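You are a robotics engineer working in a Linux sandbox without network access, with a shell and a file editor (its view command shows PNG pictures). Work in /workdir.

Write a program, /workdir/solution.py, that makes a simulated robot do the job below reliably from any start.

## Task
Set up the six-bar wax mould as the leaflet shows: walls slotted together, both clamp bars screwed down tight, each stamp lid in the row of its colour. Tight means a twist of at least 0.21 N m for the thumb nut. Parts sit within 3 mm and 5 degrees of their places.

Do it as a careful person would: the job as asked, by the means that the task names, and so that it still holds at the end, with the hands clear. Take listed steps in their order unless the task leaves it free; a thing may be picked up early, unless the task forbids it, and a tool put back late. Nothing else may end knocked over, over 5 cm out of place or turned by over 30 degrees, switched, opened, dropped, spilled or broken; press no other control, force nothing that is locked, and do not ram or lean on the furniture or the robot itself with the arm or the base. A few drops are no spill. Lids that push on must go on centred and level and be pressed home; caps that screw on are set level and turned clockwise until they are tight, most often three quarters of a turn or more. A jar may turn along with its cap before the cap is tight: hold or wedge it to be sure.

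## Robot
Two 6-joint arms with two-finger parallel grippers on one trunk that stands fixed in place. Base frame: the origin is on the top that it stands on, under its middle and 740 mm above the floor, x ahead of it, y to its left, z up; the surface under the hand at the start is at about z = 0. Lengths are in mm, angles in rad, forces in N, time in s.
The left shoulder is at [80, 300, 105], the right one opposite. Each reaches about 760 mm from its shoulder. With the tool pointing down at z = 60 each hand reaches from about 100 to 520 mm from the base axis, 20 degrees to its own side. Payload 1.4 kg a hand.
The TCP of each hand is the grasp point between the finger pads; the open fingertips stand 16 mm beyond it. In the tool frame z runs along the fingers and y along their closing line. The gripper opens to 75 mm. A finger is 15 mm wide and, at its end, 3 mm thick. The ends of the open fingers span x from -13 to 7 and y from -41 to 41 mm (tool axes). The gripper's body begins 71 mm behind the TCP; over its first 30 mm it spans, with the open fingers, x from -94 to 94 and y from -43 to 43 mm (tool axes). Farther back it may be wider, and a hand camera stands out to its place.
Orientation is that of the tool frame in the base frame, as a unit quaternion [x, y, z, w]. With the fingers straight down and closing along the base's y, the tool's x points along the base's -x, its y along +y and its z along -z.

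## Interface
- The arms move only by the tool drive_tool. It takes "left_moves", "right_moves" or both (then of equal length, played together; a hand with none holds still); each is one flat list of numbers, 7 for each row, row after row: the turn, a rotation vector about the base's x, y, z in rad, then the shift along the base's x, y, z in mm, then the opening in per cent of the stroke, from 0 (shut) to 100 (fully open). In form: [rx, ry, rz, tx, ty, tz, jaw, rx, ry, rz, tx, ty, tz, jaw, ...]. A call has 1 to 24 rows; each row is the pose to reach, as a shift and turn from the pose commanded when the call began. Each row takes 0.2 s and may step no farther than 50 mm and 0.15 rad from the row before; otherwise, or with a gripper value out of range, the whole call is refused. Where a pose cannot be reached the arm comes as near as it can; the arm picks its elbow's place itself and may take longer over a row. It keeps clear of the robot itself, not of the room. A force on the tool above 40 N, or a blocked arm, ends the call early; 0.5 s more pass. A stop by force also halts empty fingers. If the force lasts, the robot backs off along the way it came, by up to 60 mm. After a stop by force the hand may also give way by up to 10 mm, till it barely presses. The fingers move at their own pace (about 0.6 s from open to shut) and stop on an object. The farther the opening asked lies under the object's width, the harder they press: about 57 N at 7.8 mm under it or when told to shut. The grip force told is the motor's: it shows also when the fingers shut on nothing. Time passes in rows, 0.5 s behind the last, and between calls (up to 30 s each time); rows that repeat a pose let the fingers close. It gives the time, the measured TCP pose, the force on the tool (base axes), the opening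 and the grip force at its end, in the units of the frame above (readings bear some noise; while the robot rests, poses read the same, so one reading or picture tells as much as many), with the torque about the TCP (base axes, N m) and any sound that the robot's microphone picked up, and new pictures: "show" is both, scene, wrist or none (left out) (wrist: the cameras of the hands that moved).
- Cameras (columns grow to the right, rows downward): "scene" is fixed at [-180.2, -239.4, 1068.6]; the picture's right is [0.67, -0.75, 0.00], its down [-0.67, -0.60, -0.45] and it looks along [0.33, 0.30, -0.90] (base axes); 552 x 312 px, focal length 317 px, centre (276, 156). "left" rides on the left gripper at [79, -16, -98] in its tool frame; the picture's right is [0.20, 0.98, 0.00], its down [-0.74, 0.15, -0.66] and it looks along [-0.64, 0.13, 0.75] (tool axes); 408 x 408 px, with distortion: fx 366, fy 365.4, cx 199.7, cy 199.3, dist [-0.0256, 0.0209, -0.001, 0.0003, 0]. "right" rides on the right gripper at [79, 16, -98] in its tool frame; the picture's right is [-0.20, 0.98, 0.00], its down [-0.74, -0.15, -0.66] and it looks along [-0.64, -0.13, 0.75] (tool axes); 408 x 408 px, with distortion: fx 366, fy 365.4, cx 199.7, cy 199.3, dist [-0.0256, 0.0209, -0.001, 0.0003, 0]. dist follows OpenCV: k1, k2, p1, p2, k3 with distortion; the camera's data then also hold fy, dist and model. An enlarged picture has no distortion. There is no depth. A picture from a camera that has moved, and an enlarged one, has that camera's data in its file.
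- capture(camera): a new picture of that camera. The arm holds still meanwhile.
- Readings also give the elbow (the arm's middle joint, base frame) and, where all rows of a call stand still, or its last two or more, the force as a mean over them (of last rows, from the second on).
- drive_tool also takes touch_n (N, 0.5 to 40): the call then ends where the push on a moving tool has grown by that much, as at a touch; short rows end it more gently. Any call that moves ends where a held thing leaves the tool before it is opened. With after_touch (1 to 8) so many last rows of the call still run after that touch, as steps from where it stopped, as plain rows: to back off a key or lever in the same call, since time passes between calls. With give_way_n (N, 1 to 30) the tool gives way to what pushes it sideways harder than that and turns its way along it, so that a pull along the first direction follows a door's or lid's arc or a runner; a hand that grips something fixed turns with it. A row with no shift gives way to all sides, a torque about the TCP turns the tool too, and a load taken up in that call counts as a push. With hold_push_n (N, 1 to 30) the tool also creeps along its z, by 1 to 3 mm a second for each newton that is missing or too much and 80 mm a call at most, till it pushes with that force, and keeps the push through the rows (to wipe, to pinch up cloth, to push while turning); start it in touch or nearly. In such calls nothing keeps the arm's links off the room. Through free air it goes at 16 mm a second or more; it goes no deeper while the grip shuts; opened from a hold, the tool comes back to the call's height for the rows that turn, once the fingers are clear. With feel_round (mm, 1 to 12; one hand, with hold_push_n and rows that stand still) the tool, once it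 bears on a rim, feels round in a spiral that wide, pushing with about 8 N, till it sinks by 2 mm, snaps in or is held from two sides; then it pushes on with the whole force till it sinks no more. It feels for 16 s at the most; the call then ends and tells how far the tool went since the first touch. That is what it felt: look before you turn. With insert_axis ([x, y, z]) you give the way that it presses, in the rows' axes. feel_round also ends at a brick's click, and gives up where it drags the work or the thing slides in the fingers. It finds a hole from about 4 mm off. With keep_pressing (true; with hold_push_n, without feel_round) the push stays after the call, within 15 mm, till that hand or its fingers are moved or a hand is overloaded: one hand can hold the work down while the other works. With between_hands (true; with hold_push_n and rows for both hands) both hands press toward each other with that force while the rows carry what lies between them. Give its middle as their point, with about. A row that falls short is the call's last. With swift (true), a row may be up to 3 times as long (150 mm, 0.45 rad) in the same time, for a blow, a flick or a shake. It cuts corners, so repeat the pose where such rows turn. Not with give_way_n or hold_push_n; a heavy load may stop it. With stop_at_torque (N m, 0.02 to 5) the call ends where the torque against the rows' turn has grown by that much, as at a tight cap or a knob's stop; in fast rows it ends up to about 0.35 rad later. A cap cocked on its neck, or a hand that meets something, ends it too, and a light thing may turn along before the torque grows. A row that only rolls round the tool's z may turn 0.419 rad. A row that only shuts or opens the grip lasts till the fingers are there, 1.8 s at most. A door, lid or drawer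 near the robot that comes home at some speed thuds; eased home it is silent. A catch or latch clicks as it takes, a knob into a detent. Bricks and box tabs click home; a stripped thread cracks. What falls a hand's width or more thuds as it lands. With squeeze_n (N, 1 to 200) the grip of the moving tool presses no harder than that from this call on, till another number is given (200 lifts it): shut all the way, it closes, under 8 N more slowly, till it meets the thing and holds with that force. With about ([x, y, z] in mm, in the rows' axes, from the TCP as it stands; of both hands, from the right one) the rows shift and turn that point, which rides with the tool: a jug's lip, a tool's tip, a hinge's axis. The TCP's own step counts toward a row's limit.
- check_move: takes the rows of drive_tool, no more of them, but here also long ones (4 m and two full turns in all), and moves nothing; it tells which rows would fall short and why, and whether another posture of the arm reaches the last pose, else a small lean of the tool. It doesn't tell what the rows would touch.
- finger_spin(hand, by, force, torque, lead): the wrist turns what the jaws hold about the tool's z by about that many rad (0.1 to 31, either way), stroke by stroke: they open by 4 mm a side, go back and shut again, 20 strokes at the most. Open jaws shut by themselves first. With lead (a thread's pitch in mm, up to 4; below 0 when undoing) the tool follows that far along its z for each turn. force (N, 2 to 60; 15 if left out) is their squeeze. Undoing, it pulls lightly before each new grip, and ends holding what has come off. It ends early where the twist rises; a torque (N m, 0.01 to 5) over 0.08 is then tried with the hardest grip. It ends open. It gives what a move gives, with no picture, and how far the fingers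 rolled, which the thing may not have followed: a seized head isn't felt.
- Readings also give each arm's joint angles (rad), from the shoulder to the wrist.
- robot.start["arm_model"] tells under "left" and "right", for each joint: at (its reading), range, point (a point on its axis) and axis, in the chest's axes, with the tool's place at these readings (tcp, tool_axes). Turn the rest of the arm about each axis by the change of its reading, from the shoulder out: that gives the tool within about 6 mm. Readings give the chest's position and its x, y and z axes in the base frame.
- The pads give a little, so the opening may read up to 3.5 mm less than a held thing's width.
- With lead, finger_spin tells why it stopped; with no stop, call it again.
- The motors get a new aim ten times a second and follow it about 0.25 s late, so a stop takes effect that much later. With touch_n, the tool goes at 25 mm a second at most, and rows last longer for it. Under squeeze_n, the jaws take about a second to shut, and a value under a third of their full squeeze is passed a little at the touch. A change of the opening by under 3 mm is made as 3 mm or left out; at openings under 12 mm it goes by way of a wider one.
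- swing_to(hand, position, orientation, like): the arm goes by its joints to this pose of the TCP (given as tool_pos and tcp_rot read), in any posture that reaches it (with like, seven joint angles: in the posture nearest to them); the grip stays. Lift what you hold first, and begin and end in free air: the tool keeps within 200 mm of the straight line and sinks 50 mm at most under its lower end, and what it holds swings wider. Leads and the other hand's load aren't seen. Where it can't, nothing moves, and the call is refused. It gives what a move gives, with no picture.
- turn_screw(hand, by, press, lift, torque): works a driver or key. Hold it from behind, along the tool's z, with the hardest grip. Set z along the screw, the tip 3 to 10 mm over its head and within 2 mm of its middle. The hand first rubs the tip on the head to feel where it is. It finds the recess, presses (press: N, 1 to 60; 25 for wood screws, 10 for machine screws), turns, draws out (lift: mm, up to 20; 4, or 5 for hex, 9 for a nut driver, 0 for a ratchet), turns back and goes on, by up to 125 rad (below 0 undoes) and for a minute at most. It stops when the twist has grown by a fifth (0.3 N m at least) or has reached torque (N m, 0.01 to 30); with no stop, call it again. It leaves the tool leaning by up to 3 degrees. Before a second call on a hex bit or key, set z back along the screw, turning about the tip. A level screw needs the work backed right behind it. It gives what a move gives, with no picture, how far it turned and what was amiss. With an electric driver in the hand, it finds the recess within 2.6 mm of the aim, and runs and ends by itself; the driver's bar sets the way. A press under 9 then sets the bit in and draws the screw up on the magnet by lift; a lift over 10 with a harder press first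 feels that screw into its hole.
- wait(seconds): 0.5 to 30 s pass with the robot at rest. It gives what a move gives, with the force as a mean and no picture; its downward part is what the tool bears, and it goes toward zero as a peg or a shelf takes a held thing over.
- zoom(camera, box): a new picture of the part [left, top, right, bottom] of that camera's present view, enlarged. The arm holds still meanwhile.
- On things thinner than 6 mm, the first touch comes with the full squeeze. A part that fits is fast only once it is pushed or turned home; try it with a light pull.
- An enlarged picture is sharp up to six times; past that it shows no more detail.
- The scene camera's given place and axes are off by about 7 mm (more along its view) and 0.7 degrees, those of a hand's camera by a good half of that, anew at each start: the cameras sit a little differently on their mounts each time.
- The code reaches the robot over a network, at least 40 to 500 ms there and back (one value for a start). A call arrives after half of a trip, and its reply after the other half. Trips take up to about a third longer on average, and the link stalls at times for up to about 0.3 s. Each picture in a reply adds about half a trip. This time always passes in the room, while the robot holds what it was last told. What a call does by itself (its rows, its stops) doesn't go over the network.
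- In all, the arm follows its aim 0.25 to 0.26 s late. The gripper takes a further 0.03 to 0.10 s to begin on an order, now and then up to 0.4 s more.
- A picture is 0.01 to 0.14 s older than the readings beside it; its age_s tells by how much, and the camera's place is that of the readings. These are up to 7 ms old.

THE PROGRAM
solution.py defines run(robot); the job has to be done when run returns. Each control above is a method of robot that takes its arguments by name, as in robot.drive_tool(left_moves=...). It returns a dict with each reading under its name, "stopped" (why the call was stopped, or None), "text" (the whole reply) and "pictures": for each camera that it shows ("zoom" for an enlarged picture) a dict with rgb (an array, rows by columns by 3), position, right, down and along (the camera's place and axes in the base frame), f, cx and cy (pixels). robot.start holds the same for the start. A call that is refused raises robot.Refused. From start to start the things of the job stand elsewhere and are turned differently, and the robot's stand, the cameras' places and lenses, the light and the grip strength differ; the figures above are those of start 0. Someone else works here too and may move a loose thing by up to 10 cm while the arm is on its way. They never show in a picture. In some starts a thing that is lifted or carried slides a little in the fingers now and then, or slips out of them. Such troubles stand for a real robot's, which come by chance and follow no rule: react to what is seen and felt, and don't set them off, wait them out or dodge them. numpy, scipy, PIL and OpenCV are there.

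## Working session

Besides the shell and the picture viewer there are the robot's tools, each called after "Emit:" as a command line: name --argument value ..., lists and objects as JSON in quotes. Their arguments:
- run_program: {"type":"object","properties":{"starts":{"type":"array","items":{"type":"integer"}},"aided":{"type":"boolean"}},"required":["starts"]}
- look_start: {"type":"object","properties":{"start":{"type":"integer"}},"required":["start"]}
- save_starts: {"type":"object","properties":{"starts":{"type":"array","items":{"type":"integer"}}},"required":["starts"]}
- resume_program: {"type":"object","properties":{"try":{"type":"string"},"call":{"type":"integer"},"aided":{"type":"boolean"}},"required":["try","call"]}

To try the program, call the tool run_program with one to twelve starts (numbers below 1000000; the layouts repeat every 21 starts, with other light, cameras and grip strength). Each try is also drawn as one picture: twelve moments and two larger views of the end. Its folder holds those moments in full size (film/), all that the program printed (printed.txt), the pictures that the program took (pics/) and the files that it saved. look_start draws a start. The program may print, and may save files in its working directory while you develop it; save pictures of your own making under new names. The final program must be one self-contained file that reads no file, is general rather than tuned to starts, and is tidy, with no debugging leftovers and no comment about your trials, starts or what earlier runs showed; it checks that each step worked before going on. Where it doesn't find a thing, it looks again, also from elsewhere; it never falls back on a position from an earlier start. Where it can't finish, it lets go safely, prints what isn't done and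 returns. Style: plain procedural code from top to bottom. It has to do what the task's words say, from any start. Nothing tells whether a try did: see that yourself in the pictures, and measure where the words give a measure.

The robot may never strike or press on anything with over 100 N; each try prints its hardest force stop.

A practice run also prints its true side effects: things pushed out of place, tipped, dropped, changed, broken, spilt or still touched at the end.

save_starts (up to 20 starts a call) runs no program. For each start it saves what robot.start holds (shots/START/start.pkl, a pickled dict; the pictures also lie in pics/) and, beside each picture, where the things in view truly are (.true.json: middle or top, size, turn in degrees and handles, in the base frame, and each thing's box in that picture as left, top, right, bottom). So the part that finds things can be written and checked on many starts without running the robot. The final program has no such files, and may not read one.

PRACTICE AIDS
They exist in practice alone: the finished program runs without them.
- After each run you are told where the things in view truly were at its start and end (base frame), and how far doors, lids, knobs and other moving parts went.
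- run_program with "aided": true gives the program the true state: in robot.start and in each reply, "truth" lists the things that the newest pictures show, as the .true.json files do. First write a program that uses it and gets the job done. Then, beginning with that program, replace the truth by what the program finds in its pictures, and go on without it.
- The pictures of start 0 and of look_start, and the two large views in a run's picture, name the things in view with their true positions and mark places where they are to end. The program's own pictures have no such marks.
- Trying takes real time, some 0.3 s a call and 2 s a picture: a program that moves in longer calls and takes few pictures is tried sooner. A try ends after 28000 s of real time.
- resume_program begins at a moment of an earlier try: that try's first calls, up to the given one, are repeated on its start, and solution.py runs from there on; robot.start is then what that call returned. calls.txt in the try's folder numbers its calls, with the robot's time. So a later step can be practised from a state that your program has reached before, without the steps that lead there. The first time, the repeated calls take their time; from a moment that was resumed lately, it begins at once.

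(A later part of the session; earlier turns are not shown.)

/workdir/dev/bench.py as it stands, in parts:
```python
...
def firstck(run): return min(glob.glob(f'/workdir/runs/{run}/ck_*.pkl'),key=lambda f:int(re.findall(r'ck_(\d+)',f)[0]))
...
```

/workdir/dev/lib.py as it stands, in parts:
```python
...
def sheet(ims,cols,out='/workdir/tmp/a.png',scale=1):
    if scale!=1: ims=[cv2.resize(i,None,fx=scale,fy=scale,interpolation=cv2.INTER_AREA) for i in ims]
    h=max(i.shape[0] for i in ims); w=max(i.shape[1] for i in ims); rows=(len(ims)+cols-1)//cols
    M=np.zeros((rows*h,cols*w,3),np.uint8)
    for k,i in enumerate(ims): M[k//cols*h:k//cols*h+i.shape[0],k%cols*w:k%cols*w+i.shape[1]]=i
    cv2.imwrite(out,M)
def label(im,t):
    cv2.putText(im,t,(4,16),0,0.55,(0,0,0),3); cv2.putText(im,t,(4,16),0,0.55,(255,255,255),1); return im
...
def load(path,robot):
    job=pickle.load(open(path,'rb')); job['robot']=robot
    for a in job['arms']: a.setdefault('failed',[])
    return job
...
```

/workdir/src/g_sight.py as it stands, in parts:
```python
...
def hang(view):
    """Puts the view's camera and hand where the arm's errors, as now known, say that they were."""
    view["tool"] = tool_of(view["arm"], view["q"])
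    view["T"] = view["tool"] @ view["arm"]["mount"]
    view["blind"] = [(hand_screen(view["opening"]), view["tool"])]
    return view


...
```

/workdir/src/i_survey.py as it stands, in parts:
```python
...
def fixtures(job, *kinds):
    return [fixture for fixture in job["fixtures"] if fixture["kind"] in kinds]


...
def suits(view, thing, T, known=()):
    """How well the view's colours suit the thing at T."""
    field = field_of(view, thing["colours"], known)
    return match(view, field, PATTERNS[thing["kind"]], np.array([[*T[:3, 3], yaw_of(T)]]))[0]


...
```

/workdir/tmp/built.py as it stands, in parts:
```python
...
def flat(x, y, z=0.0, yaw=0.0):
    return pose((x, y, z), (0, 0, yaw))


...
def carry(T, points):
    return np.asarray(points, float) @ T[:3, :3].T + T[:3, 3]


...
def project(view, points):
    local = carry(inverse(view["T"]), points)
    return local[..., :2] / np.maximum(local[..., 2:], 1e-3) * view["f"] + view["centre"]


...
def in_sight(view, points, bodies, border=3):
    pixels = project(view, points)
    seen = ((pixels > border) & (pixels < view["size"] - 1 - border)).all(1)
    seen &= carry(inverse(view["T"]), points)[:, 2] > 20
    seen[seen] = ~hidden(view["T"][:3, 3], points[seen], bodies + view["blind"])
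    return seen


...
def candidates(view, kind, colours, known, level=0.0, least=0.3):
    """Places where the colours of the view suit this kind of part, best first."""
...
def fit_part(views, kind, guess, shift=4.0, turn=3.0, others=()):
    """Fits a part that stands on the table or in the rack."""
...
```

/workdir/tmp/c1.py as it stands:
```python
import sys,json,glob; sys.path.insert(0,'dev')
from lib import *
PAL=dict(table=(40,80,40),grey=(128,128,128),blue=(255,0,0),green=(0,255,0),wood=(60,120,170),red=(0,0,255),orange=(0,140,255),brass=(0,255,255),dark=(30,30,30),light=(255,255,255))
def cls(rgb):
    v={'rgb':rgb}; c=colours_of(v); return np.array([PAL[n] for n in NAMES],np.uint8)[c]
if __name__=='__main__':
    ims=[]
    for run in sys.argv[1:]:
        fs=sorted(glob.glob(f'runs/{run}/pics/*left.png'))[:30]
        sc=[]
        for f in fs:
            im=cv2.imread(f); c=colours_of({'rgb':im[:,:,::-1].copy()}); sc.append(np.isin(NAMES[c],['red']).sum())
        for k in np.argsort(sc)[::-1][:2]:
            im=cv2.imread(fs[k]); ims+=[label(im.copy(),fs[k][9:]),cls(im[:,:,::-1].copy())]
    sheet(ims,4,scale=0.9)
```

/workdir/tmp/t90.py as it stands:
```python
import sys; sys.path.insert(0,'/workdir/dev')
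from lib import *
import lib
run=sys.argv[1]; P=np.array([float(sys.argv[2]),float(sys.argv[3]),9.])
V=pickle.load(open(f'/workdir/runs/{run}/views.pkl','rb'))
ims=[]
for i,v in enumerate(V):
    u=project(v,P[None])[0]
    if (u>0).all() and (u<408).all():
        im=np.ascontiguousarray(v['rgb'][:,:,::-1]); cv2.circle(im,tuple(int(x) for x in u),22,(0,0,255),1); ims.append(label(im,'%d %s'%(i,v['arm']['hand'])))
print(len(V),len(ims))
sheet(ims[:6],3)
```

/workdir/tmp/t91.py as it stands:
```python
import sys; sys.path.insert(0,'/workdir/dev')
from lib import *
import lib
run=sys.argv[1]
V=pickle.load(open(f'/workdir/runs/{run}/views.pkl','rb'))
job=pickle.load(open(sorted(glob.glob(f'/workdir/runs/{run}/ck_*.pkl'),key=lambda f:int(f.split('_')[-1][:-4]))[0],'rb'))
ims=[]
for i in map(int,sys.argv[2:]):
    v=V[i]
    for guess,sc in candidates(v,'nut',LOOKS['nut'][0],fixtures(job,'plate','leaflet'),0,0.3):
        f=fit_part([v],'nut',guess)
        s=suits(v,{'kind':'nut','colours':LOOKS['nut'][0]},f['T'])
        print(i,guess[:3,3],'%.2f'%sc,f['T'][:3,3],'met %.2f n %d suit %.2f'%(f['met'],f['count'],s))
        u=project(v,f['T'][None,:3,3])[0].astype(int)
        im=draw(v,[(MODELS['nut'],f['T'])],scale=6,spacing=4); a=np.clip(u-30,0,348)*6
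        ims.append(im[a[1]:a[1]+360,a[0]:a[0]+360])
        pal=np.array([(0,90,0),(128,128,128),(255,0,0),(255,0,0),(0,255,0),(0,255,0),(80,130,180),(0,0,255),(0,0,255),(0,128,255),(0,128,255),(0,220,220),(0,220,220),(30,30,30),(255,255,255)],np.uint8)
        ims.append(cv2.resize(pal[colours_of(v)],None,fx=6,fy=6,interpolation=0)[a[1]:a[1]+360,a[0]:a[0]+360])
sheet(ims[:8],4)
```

```bash
cd /workdir && cat src/k_pick.py && cat src/f_move.py
```

```text
# ---------------------------------------------------------------- taking and letting go

def neighbours(job, thing, T):
    """The models of what may hide a part of this thing at T."""
    loose = [other for other in job["things"] if other is not thing and not other["set"]]
    near = [other for other in loose if np.linalg.norm(other["T"][:3, 3] - T[:3, 3]) < 300]
    return [(MODELS[other["kind"]], other["T"]) for other in near] + [(job["mould"], job["plate"])]


def sight_thing(job, view, thing, shift, turn):
    """Fits a thing near its known place. False if it isn't there."""
    kind, others = thing["kind"], neighbours(job, thing, thing["T"])
    if thing["level"] is None:
        doubts = doubt(thing["T"], thing["T"], [shift] * 3, [1.5, 1.5, turn * (kind != "nut")])
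        found = fit([view], MODELS[kind], thing["T"], doubts, others)
    else:
        found = fit_part([view], kind, levelled(thing["T"], thing["T"][2, 3]), shift, turn, others)
    if found["met"] < 0.55 or found["count"] < 14:
        return False
    thing["T"] = found["T"]
    return True


def sight_held(job, view):
    """Fits the held part between the pads. False if it isn't seen there."""
    arm = view["arm"]
    kind = arm["held"]["kind"]
    guess = view["tool"] @ centred(arm["grip"], kind)
    for slip in (1, 4):
        doubts = doubt(guess, view["tool"] @ pose(PAD), [slip, 0.4, slip], [0.3, 0.7 * slip, 0.3])
        doubts = np.hstack([doubts, doubt(guess, guess, [0] * 3, [0, 0, 1.5 * slip * (kind == "lid")])])
        found = fit([view], MODELS[kind], guess, doubts, [(job["mould"], job["plate"])])
        if found["met"] > 0.8:
            arm["grip"] = inverse(view["tool"]) @ found["T"]
            return True
    return False


def held_at(arm):
    return tool_of(arm) @ arm["grip"]


def above(arm, tool, most, way=UP):
    """The highest pose over this one that the arm reaches, up to `most`."""
    heights = [height for height in np.arange(most, 30, -10) if solve(arm, raised(tool, height, way))[1] > 3]
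    return raised(tool, max(heights, default=30), way)


def stand_off(job, arm, tool, way):
    """A free pose well clear of this one from which the camera shows what lies between the fingers here."""
    boxes, best = obstacles(job, arm), (-np.inf, above(arm, tool, 90, way))
    for height, back in product((90, 70, 50, 30), (0, 30, 60)):
        T = raised(tool, height, way) @ pose((0, 0, -back))
        q, spare = solve(arm, T)
        sight = carry(inverse(T @ arm["mount"]) @ tool, PAD)
        if spare > 3 and np.abs(sight[:2]).max() < 0.43 * sight[2]:
            halfway = solve(arm, nudge(T, gap(T, raised(tool, 28, way)) / 2))[0]
            room = min(room_at(arm, q, boxes, arm["jaw"]), room_at(arm, halfway, boxes, arm["jaw"]) + 10)
            merit = min(room, 30) + min(gap(tool, T)[:3] @ way, 90) / 4 - back / 10
            best = max(best, (merit, T), key=lambda option: option[0])
    return best[1]


def centred(grip, kind):
    """The pose of a part in the tool's frame once the pads have closed on it."""
    if kind in GRIP_SPOTS:
        turn = Rotation.align_vectors([(0, np.sign(grip[1, 1]), 0)], [grip[:3, 1]])[0].as_rotvec()
        grip = pose(PAD, turn) @ pose(-PAD) @ grip
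    else:
        grip = pose(PAD, (np.arcsin(grip[1, 2]) * np.sign(grip[2, 2]), 0, 0)) @ pose(-PAD) @ grip
    return pose((0, -grip[1, 3], 0)) @ grip


def close_in(job, arm, thing, grasp):
    """Lowers the open fingers round the thing, by sight. False if it isn't there or isn't reached."""
    glide(job, arm, thing["T"] @ raised(grasp, 28))
    if not sight_thing(job, look(job, arm), thing, 1.5, 0.8):
        return False
    settle(job, arm, thing["T"] @ raised(grasp, 26), within(1.5, 3, 1, 1.5))
    glide(job, arm, thing["T"] @ grasp, 8)
    if not sight_thing(job, look(job, arm), thing, 1.2, 0.6):
        return False
    settle(job, arm, thing["T"] @ grasp, within(1.2, 1.2, 0.8, 1))
    return np.linalg.norm(gap(tool_of(arm), thing["T"] @ grasp)[:3]) < 4


def take(job, arm, thing, grasp):
    """Goes to the thing and grips it. False if it isn't reached, None if it isn't as it was thought to be."""
    kind, way = thing["kind"], thing["T"][:3, 2]
    opening, outcome = opening_for(kind, np.arcsin(grasp[2, 1])), False
    set_jaw(job, arm, opening)
    if not travel(job, arm, solve(arm, stand_off(job, arm, thing["T"] @ grasp, way))[0]):
        return False
    if not sight_thing(job, look(job, arm), thing, 5, 3):
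        return None
    if "fall short" in verdict(job, arm, thing["T"] @ grasp):
        note_("BARRED")
        return False
    if close_in(job, arm, thing, grasp):
        set_jaw(job, arm, 0)
        note_("gripped", arm["opening"])
        if holds(arm, kind):
            arm["held"], arm["grip"] = thing, centred(inverse(tool_of(arm)) @ thing["T"], kind)
            return True
        outcome = False if thing["level"] is None else None
    back_off(job, arm, opening, way)
    return outcome


def pick(job, arm, thing, grasp):
    """Takes the thing and lifts it. False if it isn't reached, None if it is lost."""
    outcome = take(job, arm, thing, grasp)
    if outcome:
        glide(job, arm, above(arm, tool_of(arm), 90))
        if dropped(arm):
            back_off(job, arm, opening_for(thing["kind"]))
            return None
    return outcome


def back_off(job, arm, opening, way=UP):
    """Opens the fingers a little and rises clear."""
    if arm["held"] is not None:
        arm["held"]["T"] = held_at(arm)
    arm["held"], arm["aim"] = None, arm["q"]
    set_jaw(job, arm, opening)
    glide(job, arm, above(arm, tool_of(arm), 70, way), 12)


def bring(job, arm, T):
    """Carries the held part to over the pose T. False if there is no way, or if the part was lost on it."""
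    return not dropped(arm) and travel(job, arm, solve(arm, above(arm, T @ inverse(arm["grip"]), 70))[0])


def set_down(job, arm, spots):
    """Stands the held part on the first of the spots that it gets to, else where it was. False if it was lost."""
    thing = arm["held"]
    spot = next((spot for spot in [*spots, thing["T"]] if bring(job, arm, spot)), None)
    there = spot is not None
    if there:
        sight_held(job, look(job, arm))
        glide(job, arm, raised(spot, 8) @ inverse(arm["grip"]), 12)
        settle(job, arm, raised(spot, 8) @ inverse(arm["grip"]), within(3, 2, 0.8, 3))
        bear(job, arm, between([(held_at(arm), 0 * UP), (spot, 0 * UP), (raised(spot, -3), -2 * UP)], (6, 5)))
        relax(job, arm)
        there, thing["level"] = not dropped(arm), level_of(job, thing["kind"], spot)
    back_off(job, arm, opening_for(thing["kind"]))
    return there


def put_aside(job, arm):
    """Stands the held part on a free spot of the bench. False if it was lost."""
    thing, around = arm["held"], (clutter(job, arm), robot_boxes(job, arm))
    spots = [twin for spot in islice(free_spots(job, thing, [arm["hand"]]), 20) for twin in twins(thing["kind"], spot)]
    costs = [effort(arm, spot @ inverse(arm["grip"]), around, opening_for(thing["kind"]), 3) for spot in spots]
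    return set_down(job, arm, [spots[index] for index in np.argsort(costs)[:3] if np.isfinite(costs[index])])


def meetings(job, arm):
    """Ways to show the held flat wall to the other hand, best first: this arm's joint angles and that hand's grasp."""
    other, (kind, upright) = other_arm(job, arm), FALLEN[arm["held"]["kind"]]
    grip, boxes, options = arm["grip"] @ upright, clutter(job, arm) + TRUNK, []
    offers = [(twin @ grasp, cost) for twin in twins(kind, np.eye(4)) for grasp, cost in grasps(kind)]
    offers = [(grasp, cost) for grasp, cost in offers if abs(carry(grasp, PAD)[0] - carry(inverse(grip), PAD)[0]) > 55]
    offers = sorted(offers, key=lambda offer: offer[1])[:40]
    for x, y, z, heading, tilt, roll in np.random.default_rng(0).uniform((230, -70, 150, -np.pi, -0.4, 0.6),
                                                                        (380, 70, 240, np.pi, 0.4, 1.0), (500, 6)):
        tool = pose((x, y, z)) @ attitude(heading, tilt) @ pose(turn=(-roll * np.sign(grip[1, 2]), 0, 0))
        q, spare = solve(arm, tool)
        if spare > 25 and room_at(arm, q, boxes, load=load_of(arm)) > 40:
            for grasp, cost in offers:
                (p, near), (_, far) = (solve(other, tool @ grip @ raised(grasp, height)) for height in (0, 90))
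                if min(near, far) > 15:
                    options.append((cost + 60 / min(spare, near, far, 80), q, p, grasp))
    for _, q, p, grasp in sorted(options, key=lambda option: option[0]):
        if min(room_at(other, p, boxes + arm_boxes(arm, q)[:3]), room_at(arm, q, arm_boxes(other, p)[:3])) > 40:
            yield q, grasp


def hand_over(job, arm):
    """Passes the held flat wall to the other hand, which takes it by its faces and stands it on the bench."""
    wall, other = arm["held"], other_arm(job, arm)
    lying, (kind, upright) = wall["kind"], FALLEN[wall["kind"]]
    for q, grasp in islice(meetings(job, arm), 0, 100, 25):
        if not dropped(arm) and travel(job, arm, q):
            sight_held(job, look(job, arm))
            wall.update(kind=kind, T=held_at(arm) @ upright, level=None)
            if take(job, other, wall, grasp):
                arm["held"] = None
                back_off(job, arm, opening_for(lying), held_at(arm)[:3, 2])
                park(job, arm)
                return put_aside(job, other)
            wall.update(kind=lying, T=held_at(arm))
    return put_aside(job, arm)


# ---------------------------------------------------------------- moving an arm

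STIFFNESS = np.array([65, 65, 70, 8, 8, 8]) * 1000.0


def new_arm(robot, hand):
    q = joints_read(hand, robot.start[hand + "_joint angles"])
    mount = inverse(tool_at(hand, q)) @ given_pose(robot.start["pictures"][hand])
    arm = {"hand": hand, "q": q, "aim": q, "jaw": 75.0, "opening": 75.0, "held": None, "grip": None, "mount": mount,
           "failed": []}
    set_error(arm, np.zeros(18))
    return arm


def set_error(arm, error):
    """How the arm differs from its readings: at its six joints, at its foot and at its tool."""
    arm["error"] = error
    arm["base"] = pose(foot(arm["hand"])) @ pose(error[6:9], error[9:12]) @ pose(-foot(arm["hand"]))
    arm["tip"] = pose(error[12:15], error[15:18])


def tool_of(arm, q=None):
    """Where the tool truly is at the joint readings q, or now."""
    return body_of(arm, arm["q"] if q is None else q)[1]


def solve(arm, T):
    """The joint readings that put the tool at T, and their margin to the arm's limits in about mm."""
    q, spare = joints_for(arm["hand"], inverse(arm["base"]) @ T @ inverse(arm["tip"]))
    q = q - arm["error"][:6]
    stretch = UPPER_ARM + FOREARM - 2 * np.sqrt(UPPER_ARM * FOREARM) * np.cos((q[2] - CRANK) / 2)
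    return q, min(min(spare, stretch) - 8, 300 * np.minimum(q - LOWEST, HIGHEST - q).min())


def play_of(arm, q):
    """How far the command must lead each joint before friction lets it move."""
    reach = np.linalg.norm((links(arm["hand"], q)[0][3] - foot(arm["hand"]))[:2])
    return np.array([4.0, 0.036 * reach, 7.0, 4.5, 5.8, 6.0]) / 1000


def note(job, reply):
    for arm in job["arms"]:
        arm["q"] = joints_read(arm["hand"], reply[arm["hand"] + "_joint angles"])
        arm["opening"] = reply[arm["hand"] + "_opening"]
    return reply


def stride(arm, a, b):
    """The size of the step between two sets of joint angles, in mm; a turn counts at the rate that rows allow."""
    step = gap(tool_at(arm["hand"], a), tool_at(arm["hand"], b))
    return max(np.linalg.norm(step[:3]), 330 * np.linalg.norm(step[3:]))


def rows_for(arm, aims):
    start = tool_at(arm["hand"], arm["aim"])
    steps = [gap(start, tool_at(arm["hand"], aim)) for aim in aims]
    rows = [(*step[3:], *step[:3], arm["jaw"] / 0.75) for step in steps]
    return {arm["hand"] + "_moves": [float(number) for row in rows for number in row]}


def send(job, arm, aims):
    """Sends joint aims as rows. False if they were stopped or fell short."""
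    legs = zip([arm["aim"], *aims], aims)
    aims = [q for a, b in legs for q in np.linspace(a, b, 2 + int(stride(arm, a, b) / 46))[1:]]
    for first in range(0, len(aims), 24):
        rows = aims[first:first + 24]
        reply = note(job, job["robot"].drive_tool(**rows_for(arm, rows), show="none"))
        if reply["stopped"] or any("out of reach" in key for key in reply):
            note_("SHORT", reply["stopped"], [(k, v) for k, v in reply.items() if "out of reach" in k], rows[-1], arm["q"])
            arm["aim"] = arm["q"]
            return False
        arm["aim"] = rows[-1]
    return True


def verdict(job, arm, tool):
    """What the robot says of taking the tool straight to this pose, with the fingers as they are."""
    return job["robot"].check_move(**rows_for(arm, [solve(arm, tool)[0]]))["text"]


def paced(arm, path, pace):
    """Rows along a path of joint angles, at most `pace` mm apart and slower toward its ends."""
    legs = [np.linspace(a, b, 2 + int(np.abs(b - a).max() / 0.1))[:-1] for a, b in zip(path, path[1:])]
    fine = np.vstack(legs + [path[-1]])
    along = np.cumsum([0] + [stride(arm, a, b) + 1e-6 for a, b in zip(fine, fine[1:])])
    share = np.linspace(0, 1, 2 + int(1.3 * along[-1] / pace))[1:]
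    share -= 0.3 * np.sin(2 * np.pi * share) / (2 * np.pi)
    return np.column_stack([np.interp(share * along[-1], along, column) for column in fine.T])


def led(arm, path, lead):
    """Aims for these joint angles, each joint led by its play in the way that it turns."""
    last, aims = arm["q"], []
    for q in path:
        play = play_of(arm, q)
        lead = np.clip(lead + 6 * (q - last), -play, play)
        aims.append(q + lead)
        last = q
    return np.array(aims)


def follow(job, arm, path, pace):
    """Moves through free air along joint angles. False if it didn't get through."""
    aims = led(arm, paced(arm, [arm["q"]] + list(path), pace), arm["aim"] - arm["q"])
    through = send(job, arm, [*aims, aims[-1]])
    if through:
        arm["aim"] = arm["q"] + aims[-1] - path[-1]
    return through


def bear(job, arm, steps, at=(0, 0, 0)):
    """Takes the held part through (pose, force) steps, bending the soft joints so that its point `at` presses so."""
    path, bends = [], []
    for T, force in steps:
        tool = T @ inverse(arm["grip"])
        path.append(solve(arm, tool)[0])
        wrench = np.concatenate([force, np.cross(carry(T, at) - tool[:3, 3], force)])
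        bends.append(wrench @ jacobian(arm["hand"], path[-1]) / STIFFNESS)
    return send(job, arm, led(arm, path, arm["aim"] - arm["q"]) + bends)


def between(steps, counts):
    """Even rows from one (pose, force) step to the next."""
    return [(nudge(A, gap(A, B) * share), np.add(f, np.subtract(g, f) * share))
            for (A, f), (B, g), count in zip(steps, steps[1:], counts) for share in np.arange(1, count + 1) / count]


def relax(job, arm):
    send(job, arm, [arm["q"]] * 2)


def glide(job, arm, T, pace=15):
    """Moves the tool in a straight line."""
    start = tool_of(arm)
    step = gap(start, T)
    return follow(job, arm, [solve(arm, nudge(start, step * share))[0] for share in (0.25, 0.5, 0.75, 1)], pace)


def trim(job, arm, T, allowed):
    """One small step toward T, by those joints that gain more than their stick and slip loses."""
    effect = jacobian(arm["hand"], arm["q"]) / np.asarray(allowed)[:, None]
    miss = gap(tool_of(arm), T) / allowed
    jolt = (effect ** 2).sum(0) * np.array([2.3, 3.8, 4.0, 3.0, 2.3, 2.7]) ** 2 / 1e6
    options = []
    for used in np.array(list(product((0.0, 1.0), repeat=6))[1:]):
        step = np.linalg.lstsq(effect * used, miss, rcond=None)[0] * used
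        options.append((((effect @ step - miss) ** 2).sum() + jolt @ used, step))
    step = min(options, key=lambda option: option[0])[1]
    play = play_of(arm, arm["q"])
    lead = np.where(step != 0, np.sign(step) * play, np.clip(arm["aim"] - arm["q"], -play / 2, play / 2))
    before = arm["q"]
    send(job, arm, [before + step + lead] * 2)
    arm["aim"] = np.where(np.abs(arm["q"] - before) > 0.003, arm["q"] + lead, arm["aim"])


def settle(job, arm, T, allowed, tries=5):
    """Trims till the tool is at T within what is allowed (three shifts, three turns)."""
    for _ in range(tries):
        miss = gap(tool_of(arm), T)
        if (np.abs(miss) < allowed).all():
            return True
        if np.linalg.norm(miss[:3]) > 12 or np.linalg.norm(miss[3:]) > 3 * DEG:
            glide(job, arm, T)
        else:
            trim(job, arm, T, allowed)
    return bool((np.abs(gap(tool_of(arm), T)) < allowed).all())


def within(side, height, tilt, yaw):
    return np.array([side, side, height, tilt * DEG, tilt * DEG, yaw * DEG])


def set_jaw(job, arm, opening):
    if arm["jaw"] != opening:
        arm["jaw"] = opening
        send(job, arm, [arm["aim"]] * 2)


def holds(arm, kind):
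    return abs(arm["opening"] - WIDTHS[kind] + 0.8) < 3.3


def dropped(arm):
    return arm["held"] is not None and not holds(arm, arm["held"]["kind"])


def load_of(arm):
    return None if arm["held"] is None else carry(arm["grip"], part_points(arm["held"]["kind"]))


def detours(start, goal):
    """Ways by the joints: the straight one, those that draw the arm in, then those by other postures."""
    for draws in sorted(product((0, 0.3, 0.6, 1), repeat=2), key=sum):
        yield [q + draw * (TUCKED - q) * [0, 1, 1, 1, 0.5, 0] for q, draw in zip((start, goal), draws)] + [goal]
    random = np.random.default_rng(0)
    for _ in range(60):
        posture = random.uniform((0, -0.5, 1.2, 0.4, -0.6, -1.9), (0, 0.4, 2.2, 1.4, 0.6, 1.9))
        posture[2] -= posture[1]
        yield [q + random.uniform(0.3, 1) * (posture - q) * [0, 1, 1, 1, 1, 1] for q in (start, goal)] + [goal]


def stations(arm, start, path):
    return np.vstack([start, paced(arm, [start] + path, 35)])


def free_paths(job, arm, start, goal):
    """The ways between two postures that touch nothing: those with ample room, then the best of the others."""
    boxes, load, narrow = obstacles(job, arm), load_of(arm), []
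    for path in detours(start, goal):
        rooms = np.array([room_at(arm, q, boxes, arm["opening"], load) for q in stations(arm, start, path)])
        index = np.arange(len(rooms))
        wanted = np.minimum(np.minimum(rooms[0] - 3 + 4 * index, rooms[-1] - 3 + 4 * index[::-1]), 30)
        if (rooms >= wanted).all():
            yield path
        elif (rooms >= min(rooms[0] - 3, rooms[-1] - 3, 6)).all():
            narrow.append(((wanted - rooms).max(), path))
    yield from (path for _, path in sorted(narrow, key=lambda option: option[0]))


def swing(job, arm, goal):
    """Goes to the joint angles `goal`, turning back where a way proves barred. False without a way, or on a drop."""
    start, pace = arm["q"], 40 if arm["held"] is None else 28
    for path in islice(free_paths(job, arm, start, goal), 4):
        follow(job, arm, path, pace)
        if dropped(arm) or np.abs(arm["q"] - goal).max() < 0.1:
            return not dropped(arm)
        passed = stations(arm, start, path)
        follow(job, arm, passed[np.argmin(np.abs(passed - arm["q"]).sum(1))::-1], pace)
    note_("NOPATH", arm["hand"], arm["q"], goal)
    return False


def park(job, arm):
    if arm["held"] is None and np.abs(arm["q"] - parked(arm)).max() > 0.1:
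        swing(job, arm, parked(arm))


def travel(job, arm, goal):
    park(job, other_arm(job, arm))
    return swing(job, arm, goal)
```

```bash
cd /workdir && python3 tmp/t90.py 067_start270 147 308; cat tmp/c5.py; grep -n "sighting nut" runs/067_start270/log.txt | head -40
```

```text
56 14
import sys; sys.path.insert(0,'dev'); sys.path.insert(0,'tmp')
from lib import *
import lib
from c1 import cls
from bench import firstck
run=sys.argv[1]; kind=sys.argv[2]; xy=np.array(sys.argv[3:5],float)
V=pickle.load(open(f'runs/{run}/views.pkl','rb')); job=pickle.load(open(firstck(run),'rb'))
th=min([t for t in job['things'] if t['kind']==kind],key=lambda t:np.linalg.norm(t['T'][:2,3]-xy)); P=carry(th['T'],(0,0,10)); ims=[]
for k,v in enumerate(V):
    hang(v)
    if in_sight(v,P[None],[])[0]:
        f=fit_part([v],kind,th['T']); s=suits(v,th,f['T']); print(k,v['arm']['hand'],'dist %.0f met %.2f suit %.2f'%(np.linalg.norm(v['T'][:3,3]-P),f['met'],s),f['count'])
        u=project(v,P[None])[0].astype(int); h=int(sys.argv[5]) if len(sys.argv)>5 else 35; a,b=np.clip(u-h,0,408-2*h)
        for im in (v['rgb'][:,:,::-1],cls(v['rgb'])): ims.append(label(cv2.resize(np.ascontiguousarray(im[b:b+2*h,a:a+2*h]),(210,210),interpolation=cv2.INTER_CUBIC),str(k)))
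sheet(ims[:18],6)
```

View /workdir/tmp/a.png

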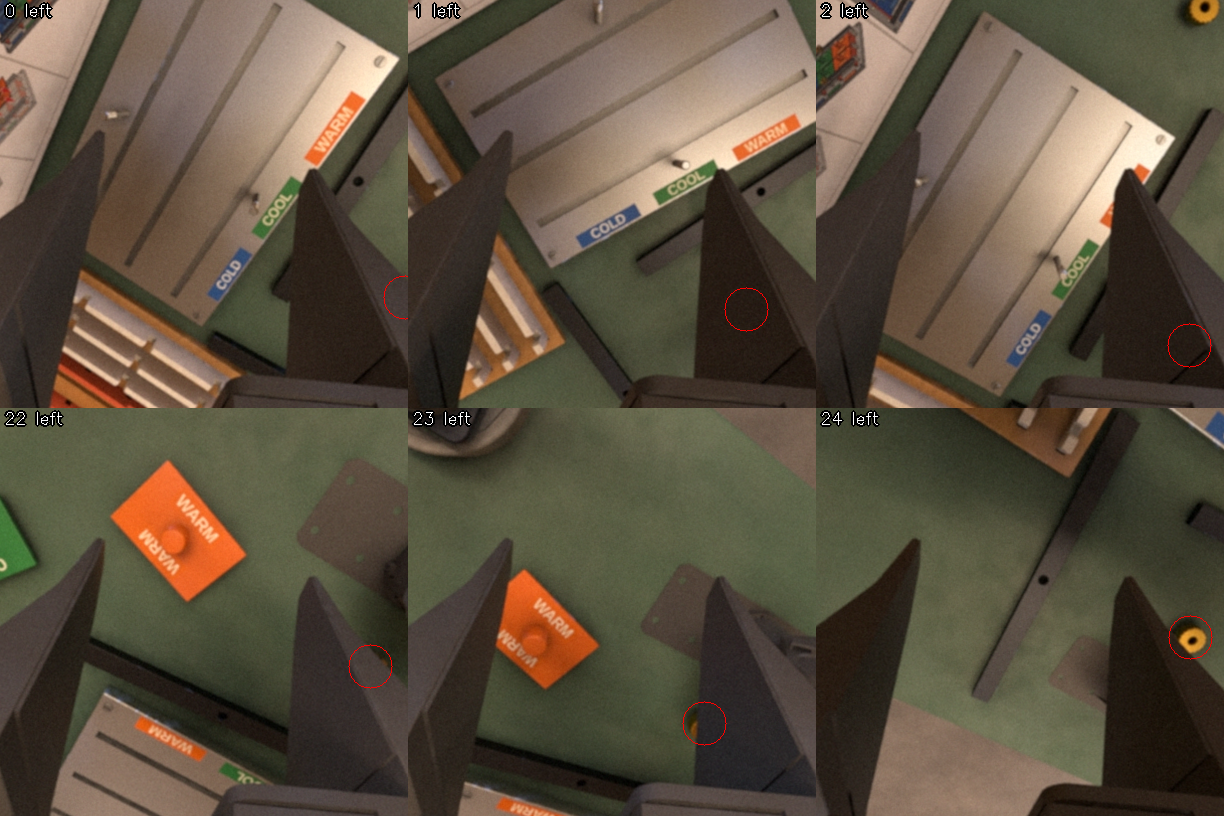

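```bash
cd /workdir && sed 's/sheet(ims\[:6\],3)/sheet(ims[6:14],4)/' tmp/t90.py > tmp/t91.py && python3 tmp/t91.py 067_start270 147 308; grep -n "sighting" runs/067_start270/log.txt | grep -E "\[ ?1[3-6][0-9]\. +3[0-2][0-9]\.|\[ ?1[3-6][0-9]\. +29[0-9]\." | head -30; grep -E "found|way up|survey" runs/067_start270/log.txt; cat src/g_sight.py
```

```text
56 14
180   survey views 56 lacking [('nut', ('brass', 'wood', 'light', 'orange'))] [('orange', 'red'), ('green',), ('blue',)]
245   found rolled nut [-45.54  -6.64   0.  ] -170.6
757   found rolled nut [-44.94  -2.97   0.  ] -171.9
832   found rolled nut [-41.   -19.09   0.  ] -166.0
862   found rolled nut [-41.17  -5.17   0.  ] 175.4


# ---------------------------------------------------------------- looking, and learning the arms' errors

FINGERS = finger_outline()
VIEW_DISTANCES = (380, 330, 280, 470)


def arm_scatter():
    """The covariance of an arm's errors. The readings put the fingertips right where the hand is straight ahead."""
    at_joints = [0.4 * DEG] * 3 + [2.4 * DEG] * 3
    at_foot, at_tool = [1.5, 1.5, 4] + [0.4 * DEG] * 3, [1, 1.5, 2.5] + [0.6 * DEG] * 3
    sigmas = np.diag(at_joints + at_foot + at_tool)
    sigmas[6:9, 3:6] = -jacobian("left", np.array([0, 0.44, 1.35, 1.35, 0, 0]))[:3, 3:] @ sigmas[3:6, 3:6]
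    return sigmas @ sigmas.T


ERROR_SCATTER = block_diag(np.diag([20, 20, 2 * DEG]) ** 2, arm_scatter(), arm_scatter())


def hang(view):
    """Puts the view's camera and hand where the arm's errors, as now known, say that they were."""
    view["tool"] = tool_of(view["arm"], view["q"])
    view["T"] = view["tool"] @ view["arm"]["mount"]
    view["blind"] = [(hand_screen(view["opening"]), view["tool"])]
    return view


def look(job, arm):
    note(job, job["robot"].wait(seconds=0.5))
    view = make_view(job["robot"].capture(camera=arm["hand"])["pictures"][arm["hand"]], None)
    view.update(arm=arm, q=arm["q"], opening=round(arm["opening"]))
    return hang(view)


def find_mount(job, arm):
    """Places the camera on the hand by where it shows the open fingers."""
    picture = job["robot"].capture(camera=arm["hand"])["pictures"][arm["hand"]]
    doubts = doubt(np.eye(4), arm["mount"], [4] * 3, [0.25] * 3)
    found = fit([make_view(picture, arm["mount"])], FINGERS, np.eye(4), doubts)
    if found["met"] > 0.88:
        arm["mount"] = inverse(found["T"]) @ arm["mount"]
    return found["met"] > 0.88


def believe(job, errors, scatter):
    """Takes these as the plate's place (x, y, yaw) and the two arms' errors, and their covariance."""
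    job["errors"], job["scatter"] = errors, (scatter + scatter.T) / 2
    job["plate"] = flat(*errors[:2], 0, errors[2])
    for arm, error in zip(job["arms"], errors[3:].reshape(2, -1)):
        set_error(arm, error)


def plate_seen(view, errors):
    """Where the plate would seem to be in this view, if the errors were these."""
    arm = dict(view["arm"])
    set_error(arm, errors[3:].reshape(2, -1)[HANDS.index(arm["hand"])])
    return view["tool"] @ inverse(tool_of(arm, view["q"])) @ flat(errors[0], errors[1], 0, errors[2])


def sight_mould(job, view, others=()):
    """Fits the mould in the view and takes one Kalman step. Returns where the mould seems to be, or None."""
    errors, plate = job["errors"], job["plate"]
    scatter = job["scatter"] + ERROR_SCATTER / 100 ** 2
    steps = np.eye(len(errors)) * 1e-5
    effect = np.column_stack([gap(plate, plate_seen(view, errors + step)) / 1e-5 for step in steps])
    stray = doubt(plate, view["tool"], [1.0] * 3, [0.25] * 3)
    found = fit([view], job["mould"], plate, np.hstack([effect @ np.linalg.cholesky(scatter), stray]), others)
    if found["met"] < 0.7 or found["across"] < 0.45 or found["count"] < 100:
        return None
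    gain = scatter @ effect.T @ np.linalg.inv(effect @ scatter @ effect.T + stray @ stray.T + 4 * found["cov"])
    believe(job, errors + gain @ gap(plate, found["T"]), scatter - gain @ effect @ scatter)
    seen = inverse(view["T"]) @ found["T"]
    return hang(view)["T"] @ seen


def viewpoints(job, arm, target, distances, across):
    """Free joint angles from which the camera shows the target: from above, or aslant along the heading `across`."""
    slopes, bearings, options = (90, 75, 60, 45), np.arange(0, 360, 30) * DEG, []
    if across is not None:
        slopes, bearings = (42, 50, 58), across + np.array([0, -15, 15, -30, 30, 150, 165, 180, 195, 210]) * DEG
    for distance, slope, bearing, roll in product(set(distances), slopes, bearings, range(-120, 121, 30)):
        if slope < 90 or roll == 0:
            camera = pose(target) @ attitude(bearing, (90 - slope) * DEG) @ pose(turn=(0, 0, (90 + roll) * DEG))
            camera = camera @ pose((0, 0, -distance), (-0.15, 0, 0))
            q, spare = solve(arm, camera @ inverse(arm["mount"]))
            if spare > 0 and q[0] * SIDE[arm["hand"]] > -1.6:
                cost = abs(slope - slopes[0]) / 25 + abs(distance - distances[0]) / 50
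                options.append((cost + 0.3 * np.abs(q - arm["q"]).sum(), q))
    boxes = obstacles(job, arm)
    for _, q in sorted(options, key=lambda option: option[0]):
        if room_at(arm, q, boxes) > 35:
            yield q


def view_of(job, arm, target, distances=VIEW_DISTANCES, across=None):
    """Goes to where the camera shows the target, and looks. None if there is no such place."""
    for q in islice(viewpoints(job, arm, target, distances, across), 3):
        if travel(job, arm, q):
            set_jaw(job, arm, 75)
            return look(job, arm)
    return None
```

View /workdir/tmp/a.png

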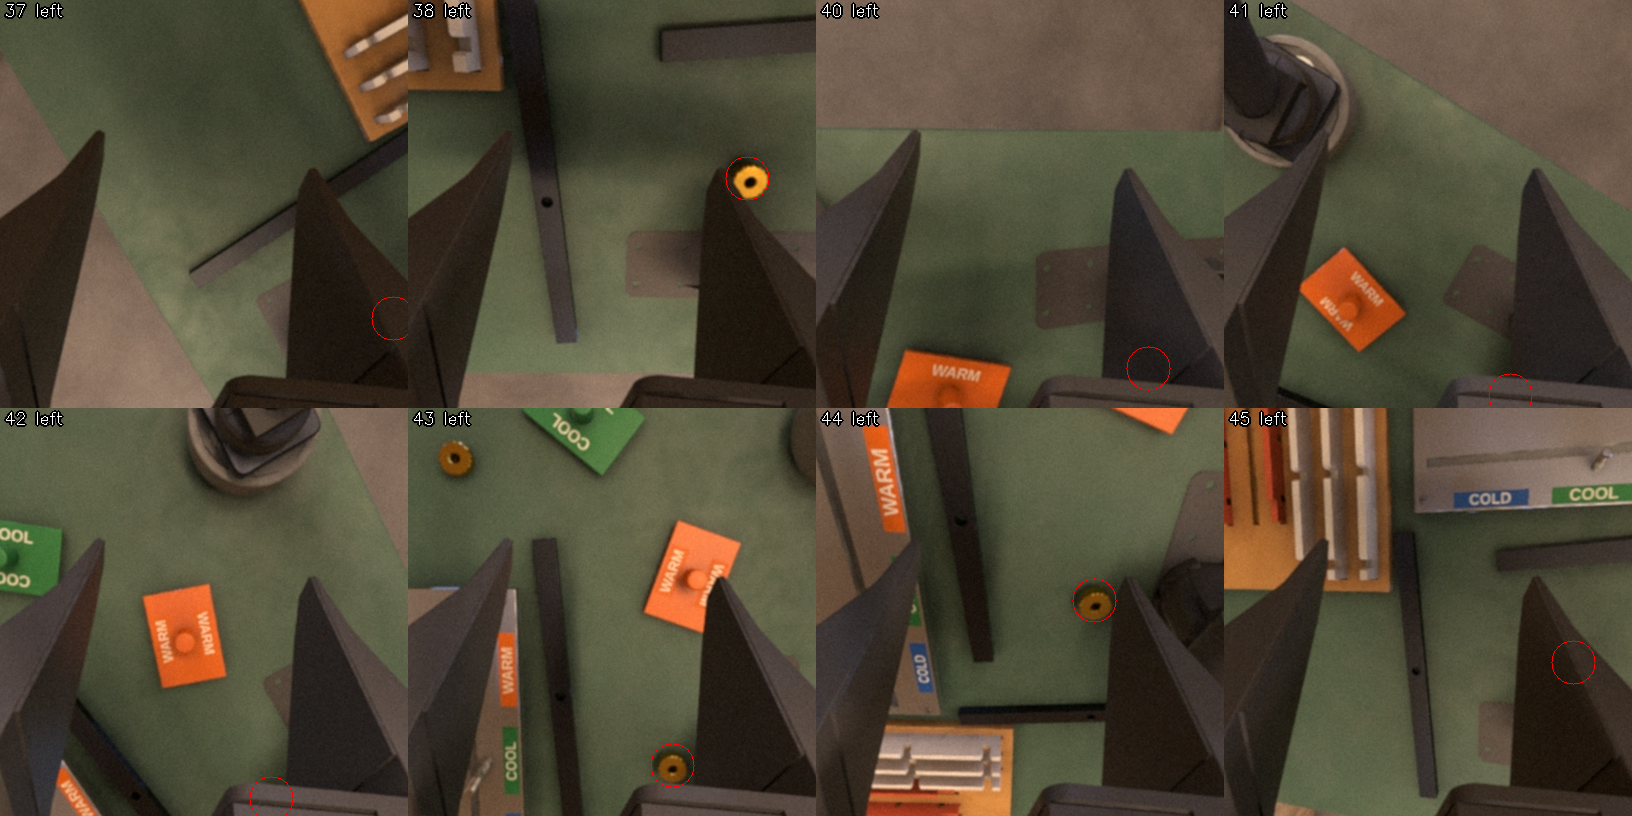

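```bash
cd /workdir && cat src/h_spot.py && cat dev/bench.py && cat tmp/c1.py
```

```text
# ---------------------------------------------------------------- finding things by colour and outline

# A hue is the pair log(red / green), log(blue / green).
TABLE_HUE = np.array([-0.08, -0.29])
HUES = [("table", *TABLE_HUE), ("grey", 0.12, -0.09), ("blue", -0.3, 0.39), ("blue", -0.08, 0.2),
        ("green", -0.43, -0.54), ("green", -0.29, -0.43), ("wood", 0.42, -0.58),
        ("red", 0.87, -0.49), ("red", 0.62, -0.35), ("orange", 0.78, -0.8), ("orange", 0.8, -1.2),
        ("brass", 0.36, -1.0), ("brass", 0.12, -0.65)]
NAMES = np.array([name for name, _, _ in HUES] + ["dark", "light"])

# For each kind, the sorts that it comes in, each with the colours that it may show.
LOOKS = {"plate": [("dark", "light")], "leaflet": [("light",)], "long wall": [("light",)],
         "short wall": [("red", "orange")], "bar": [("dark",)], "nut": [("brass", "wood", "light", "orange")],
         "lid": [("blue",), ("green",), ("orange", "red")]}
STOCK = {"long wall": 3, "short wall": 4, "bar": 2, "nut": 2, "lid": 6}

# What the rack may hide of a wall's foot.
SKIRT = block((-200, 200), (-60, 60), (-5, 6.5))


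def colours_of(view):
    """The index in NAMES of each pixel's colour, with the table's green as the measure of the light."""
    if "colours" not in view:
        level = np.log(cv2.GaussianBlur(view["rgb"].astype(np.float32), (0, 0), 1.0) + 3)
        hue = level[..., ::2] - level[..., 1:2]
        warmth, green = (hue[..., 0] - hue[..., 1]) / 2, -(hue[..., 0] + hue[..., 1]) / 2
        table = (np.abs(warmth - 0.12) < 0.24) & (np.abs(green - 0.2) < 0.1) & (level[..., 1] > 3.2)
        bright = np.log(90)
        if table.mean() > 0.03:
            hue, bright = hue + TABLE_HUE - np.median(hue[table], axis=0), np.median(level[table][:, 1])
        index = np.argmin([(hue[..., 0] - red) ** 2 + (hue[..., 1] - blue) ** 2 for _, red, blue in HUES], axis=0)
        glare = (NAMES[index] == "table") & (level[..., 1] > max(bright + 0.45, np.log(200)))
        plain = (NAMES[index] == "grey") | glare
        view["colours"] = np.where(plain, len(HUES) + (level[..., 1] > bright + 0.3), index).astype(np.uint8)
    return view["colours"]


def frame_points(half_x, half_y, z):
    """Points round an oblong, with nearly as many at its ends as along its sides."""
    sides = corners_of(np.linspace(-half_x, half_x, 14), (-half_y, half_y), (z,))
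    return np.vstack([sides, corners_of((-half_x, half_x), np.linspace(-half_y, half_y, 8)[1:-1], (z,))])


def pattern(half_x, half_y, z, margin):
    """Points just inside a part's top face, and points just outside it."""
    return frame_points(half_x - margin, max(half_y - margin, 1), z), frame_points(half_x + margin, half_y + margin, z)


def disc(inside, outside, z):
    return [np.pad(circle(radius, count=20), ((0, 0), (0, 1)), constant_values=z) for radius in (inside, outside)]


LEANING = pose(turn=(0, 30 * DEG, 0))
CARD = LEANING @ pose((0, 0, 151.5), (0, -np.pi / 2, 0))
CARD_RIMS = [pattern(151.5, 206, 0, margin) for margin in (2, 5, 10)]
PATTERNS = {"plate": pattern(109.5, 164.7, 16, 9), "bar": pattern(147, 10, 12, 5), "lid": pattern(43.5, 30, 10, 4),
            "long wall": pattern(151, 4, 34, 5), "short wall": pattern(89, 4, 25, 5),
            "nut": disc(10, 20, 15), "upturned nut": disc(10, 20, 10), "rolled nut": pattern(8, 13, 16, 5),
            "flat long wall": pattern(151, 17, 8, 5), "flat short wall": pattern(89, 14, 8, 6),
            "leaflet": [carry(CARD, np.vstack(side)) for side in zip(*CARD_RIMS)]}


def paint(field, view, corners):
    """Blanks the picture of a convex body."""
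    if (carry(inverse(view["T"]), corners)[:, 2] > 10).all():
        pixels = np.clip(project(view, corners), -3000, 3000).astype(np.int32)
        cv2.fillConvexPoly(field, cv2.convexHull(pixels), 0)


def field_of(view, colours, known=()):
    """1 where the view shows these colours, -1 where others, 0 where the hand or a known thing is."""
    field = np.where(np.isin(NAMES, colours)[colours_of(view)], 1, -1).astype(np.float32)
    if "open" not in view:
        grid = np.stack(np.meshgrid(*(np.arange(1.5, size, 4) for size in view["size"])), -1)
        rays = np.concatenate([(grid - view["centre"]) / view["f"], np.ones_like(grid[..., :1])], -1)
        ends = carry(view["T"], 400 * rays.reshape(-1, 3))
        shut = hidden(view["T"][:3, 3], ends, view["blind"]).reshape(grid.shape[:2])
        shut = cv2.resize(shut.astype(np.uint8), tuple(view["size"]), interpolation=cv2.INTER_NEAREST)
        view["open"] = 1 - cv2.dilate(shut, np.ones((5, 5)))
    for thing in known:
        for size in BOXES[thing["kind"]]:
            paint(field, view, carry(thing["T"], corners_of(*(np.add(side, (-2, 2)) for side in size))))
    return field * view["open"]


def match(view, field, points, places):
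    """For each place (x, y, z, yaw): the mean of the field inside the pattern less that outside, halved."""
    score = 0
    cos, sin = np.cos(places[:, 3:]), np.sin(places[:, 3:])
    for sign, (x, y, z) in zip((0.5, -0.5), (part.T for part in points)):
        world = np.stack([cos * x - sin * y, sin * x + cos * y, z + 0 * cos], -1) + places[:, None, :3]
        pixels = np.clip(project(view, world), -10, 5000).astype(np.float32)
        score = score + sign * cv2.remap(field, pixels, None, cv2.INTER_LINEAR).mean(1)
    return score


def turned(points, angles):
    x, y = points.T
    return np.column_stack([x * np.cos(angles) - y * np.sin(angles), x * np.sin(angles) + y * np.cos(angles)])


def climb(score_of, places, stride):
    """Improves the best of these places by ever smaller random steps. Returns one place and its score."""
    random = np.random.default_rng(1)
    for shrink in (1, 0.7, 0.5, 0.3, 0.2, 0.1):
        best = places[np.argsort(-score_of(places))[:40]]
        steps = random.standard_normal((600, 4)) * random.uniform(0, shrink, (600, 4)) * stride
        starts = np.repeat(best, 15, axis=0)
        steps[:, :2] = turned(steps[:, :2], starts[:, 3])
        places = np.vstack([best, starts + steps])
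    score = score_of(places)
    return places[np.argmax(score)], score.max()


def candidates(view, kind, colours, known, level=0.0, least=0.3):
    """Places where the colours of the view suit this kind of part, best first."""
    random, points = np.random.default_rng(0), PATTERNS[kind]
    field, size = field_of(view, colours, known), np.abs(points[0]).max(0)
    for _ in range(6):
        seeds = np.argwhere(cv2.erode(field, np.ones((3, 3))) > 0)[:, ::-1]
        if len(seeds) < 30:
            return
        spots = on_level(view, seeds[random.integers(len(seeds), size=5000)], size[2] + level)
        yaws = random.uniform(-1, 1, 5000) * (0.3 if kind == "plate" else np.pi / 2)
        inside = turned(random.uniform(-1, 1, (5000, 2)) * size[:2], yaws)
        places = np.column_stack([spots[:, :2] + inside, np.full(5000, level), yaws])
        place, score = climb(lambda tried: match(view, field, points, tried), places,
                             [size[0] / 2, size[1] / 3 + 3, 0, 8 / size[0]])
        if score < least:
            return
        T = flat(*place)
        yield T, score
        paint(field, view, carry(T, np.vstack([points[1], points[1] * [1, 1, 0]])))


def fit_part(views, kind, guess, shift=4.0, turn=3.0, others=()):
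    """Fits a part that stands on the table or in the rack."""
    turn *= {"nut": 0, "upturned nut": 0, "rolled nut": 4}.get(kind, 1)
    doubts = doubt(guess, guess, [shift, shift, min(shift, 2.5)], [0.35, 0.35, turn])
    found = fit(views, MODELS[kind], guess, doubts, [(SKIRT, guess)] * (kind in WALLS) + list(others))
    found["loose"] = np.sqrt(np.linalg.eigvalsh(found["cov"][:2, :2]).max())
    return found
"""offline survey benchmark: bench.py AUG pattern..."""
import os; os.environ['OMP_NUM_THREADS']=os.environ['OPENBLAS_NUM_THREADS']='1'
import sys,re; sys.path.insert(0,'/workdir/dev')
from lib import *
import lib
cv2.setNumThreads(1)
def firstck(run): return min(glob.glob(f'/workdir/runs/{run}/ck_*.pkl'),key=lambda f:int(re.findall(r'ck_(\d+)',f)[0]))
def aug(rgb,a):
    if a=='none': return rgb
    g={'warm':(1.08,1,.92),'cool':(.92,1,1.08),'dark':(.7,.7,.7),'bright':(1.3,1.3,1.3),'pink':(1.05,1,1.05),'green':(.95,1,.95)}[a]
    return np.clip(rgb*np.array(g),0,255).astype(np.uint8)
def one(arg):
    run,a=arg
    V=pickle.load(open(f'/workdir/runs/{run}/views.pkl','rb')); job=pickle.load(open(firstck(run),'rb')); ref=job['things']; job['things']=[]
    for v in V: v['rgb']=aug(v['rgb'],a)
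    old=fixtures(job,'leaflet'); furnish(job,fence(job)); find_leaflet(job,V); new=fixtures(job,'leaflet')
    S=[]; sg=lib.__dict__.setdefault('_sg',lib.sightings)
    def rec(job,view,kind,colours):
        for s in sg(job,view,kind,colours): S.append(s); yield s
    lib.sightings=rec
    take_stock(job,V); rows=read_labels(job,V)
    same=lambda t,r:t['kind']==r['kind'] and t['colours']==r['colours'] and np.linalg.norm(t['T'][:2,3]-r['T'][:2,3])<15
    d=lambda t:'%s(%.0f,%.0f)'%(t['kind'],*t['T'][:2,3])
    miss=[d(r) for r in ref if not any(same(t,r) for t in job['things'])]; false=[d(t) for t in job['things'] if not any(same(t,r) for r in ref)]
    n=[sum(same(t,r) for _,t in S) for r in ref]; fs=[(round(m,2),d(t)) for m,t in S if not any(same(t,r) for r in ref)]
    return dict(run=run,miss=miss,false=false,weak=[d(r) for r,k in zip(ref,n) if k==1],n=[(r['kind'],k) for r,k in zip(ref,n)],fs=fs,rows=rows==job['rows'],leaf=len(new)==1 and len(old)==1 and np.linalg.norm(new[0]['T'][:2,3]-old[0]['T'][:2,3])<25)
if __name__=='__main__':
    from multiprocessing import Pool
    runs=[f.split('/')[-2] for p in sys.argv[2:] for f in sorted(glob.glob(f'/workdir/runs/{p}*/views.pkl')) if glob.glob(f[:-9]+'ck_*')]
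    R=Pool(2).map(one,[(r,sys.argv[1]) for r in runs],1); pickle.dump(R,open('/workdir/tmp/bench_%s.pkl'%sys.argv[1],'wb'))
    for r in R:
        if r['miss'] or r['false'] or not r['rows'] or not r['leaf']: print(r['run'],'MISS',r['miss'],'FALSE',r['false'],'' if r['rows'] else 'ROWS','' if r['leaf'] else 'LEAF')
    for k in STOCK:
        n=[c for r in R for kk,c in r['n'] if kk==k]; print(k,'sightings hist',np.bincount(np.minimum(n,5)),'stray',sum(s.startswith(k) for r in R for _,s in r['fs']))
import sys,json,glob; sys.path.insert(0,'dev')
from lib import *
PAL=dict(table=(40,80,40),grey=(128,128,128),blue=(255,0,0),green=(0,255,0),wood=(60,120,170),red=(0,0,255),orange=(0,140,255),brass=(0,255,255),dark=(30,30,30),light=(255,255,255))
def cls(rgb):
    v={'rgb':rgb}; c=colours_of(v); return np.array([PAL[n] for n in NAMES],np.uint8)[c]
if __name__=='__main__':
    ims=[]
    for run in sys.argv[1:]:
        fs=sorted(glob.glob(f'runs/{run}/pics/*left.png'))[:30]
        sc=[]
        for f in fs:
            im=cv2.imread(f); c=colours_of({'rgb':im[:,:,::-1].copy()}); sc.append(np.isin(NAMES[c],['red']).sum())
        for k in np.argsort(sc)[::-1][:2]:
            im=cv2.imread(fs[k]); ims+=[label(im.copy(),fs[k][9:]),cls(im[:,:,::-1].copy())]
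    sheet(ims,4,scale=0.9)
```

```bash
cd /workdir && cat > tmp/c6.py <<'E'
import sys; sys.path.insert(0,'dev'); sys.path.insert(0,'tmp')
from lib import *
import lib
from c1 import cls
from bench import firstck
run=sys.argv[1]; xy=np.array(sys.argv[2:4],float)
V=pickle.load(open(f'runs/{run}/views.pkl','rb')); job=pickle.load(open(firstck(run),'rb'))
th={'kind':'nut','colours':LOOKS['nut'][0],'T':flat(*xy)}; P=carry(th['T'],(0,0,10)); ims=[]
for k,v in enumerate(V):
    hang(v)
    if in_sight(v,P[None],[])[0]:
        f=fit_part([v],'nut',th['T']); s=suits(v,th,f['T']); print(k,v['arm']['hand'],'dist %.0f met %.2f suit %.2f loose %.1f'%(np.linalg.norm(v['T'][:3,3]-P),f['met'],s,f['loose']),f['count'],f['T'][:3,3].round(1), [(T[:2,3].round(),round(float(s),2)) for T,s in candidates(v,'nut',LOOKS['nut'][0],fixtures(job,'plate','leaflet'),0,0.3)])
        u=project(v,P[None])[0].astype(int); h=35; a,b=np.clip(u-h,0,408-2*h)
        for im in (v['rgb'][:,:,::-1],cls(v['rgb'])): ims.append(label(cv2.resize(np.ascontiguousarray(im[b:b+2*h,a:a+2*h]),(210,210),interpolation=cv2.INTER_CUBIC),str(k)))
sheet(ims[:18],6)
E
python3 tmp/c6.py 067_start270 147 308
```

```text
24 left dist 404 met 0.88 suit 0.46 loose 1.8 31 [146.2 309.4  -0.6] [(array([151., 312.]), 0.6), (array([223., 506.]), 0.62), (array([220., 553.]), 0.54), (array([255., 501.]), 0.46), (array([241., 531.]), 0.38), (array([-73., 494.]), 0.38)]
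38 left dist 310 met 0.91 suit 0.57 loose 1.2 42 [146.3 308.5  -0. ] [(array([150., 305.]), 0.79), (array([255., 529.]), 0.73), (array([224., 530.]), 0.7), (array([222., 501.]), 0.62), (array([253., 501.]), 0.46), (array([207., 461.]), 0.38)]
44 left dist 316 met 0.71 suit 0.62 loose 1.6 46 [147.9 307.7   0.9] [(array([150., 307.]), 0.88), (array([127., 164.]), 0.56), (array([250., 294.]), 0.49), (array([226., 488.]), 0.39), (array([250., 305.]), 0.36), (array([252., 315.]), 0.33)]
```

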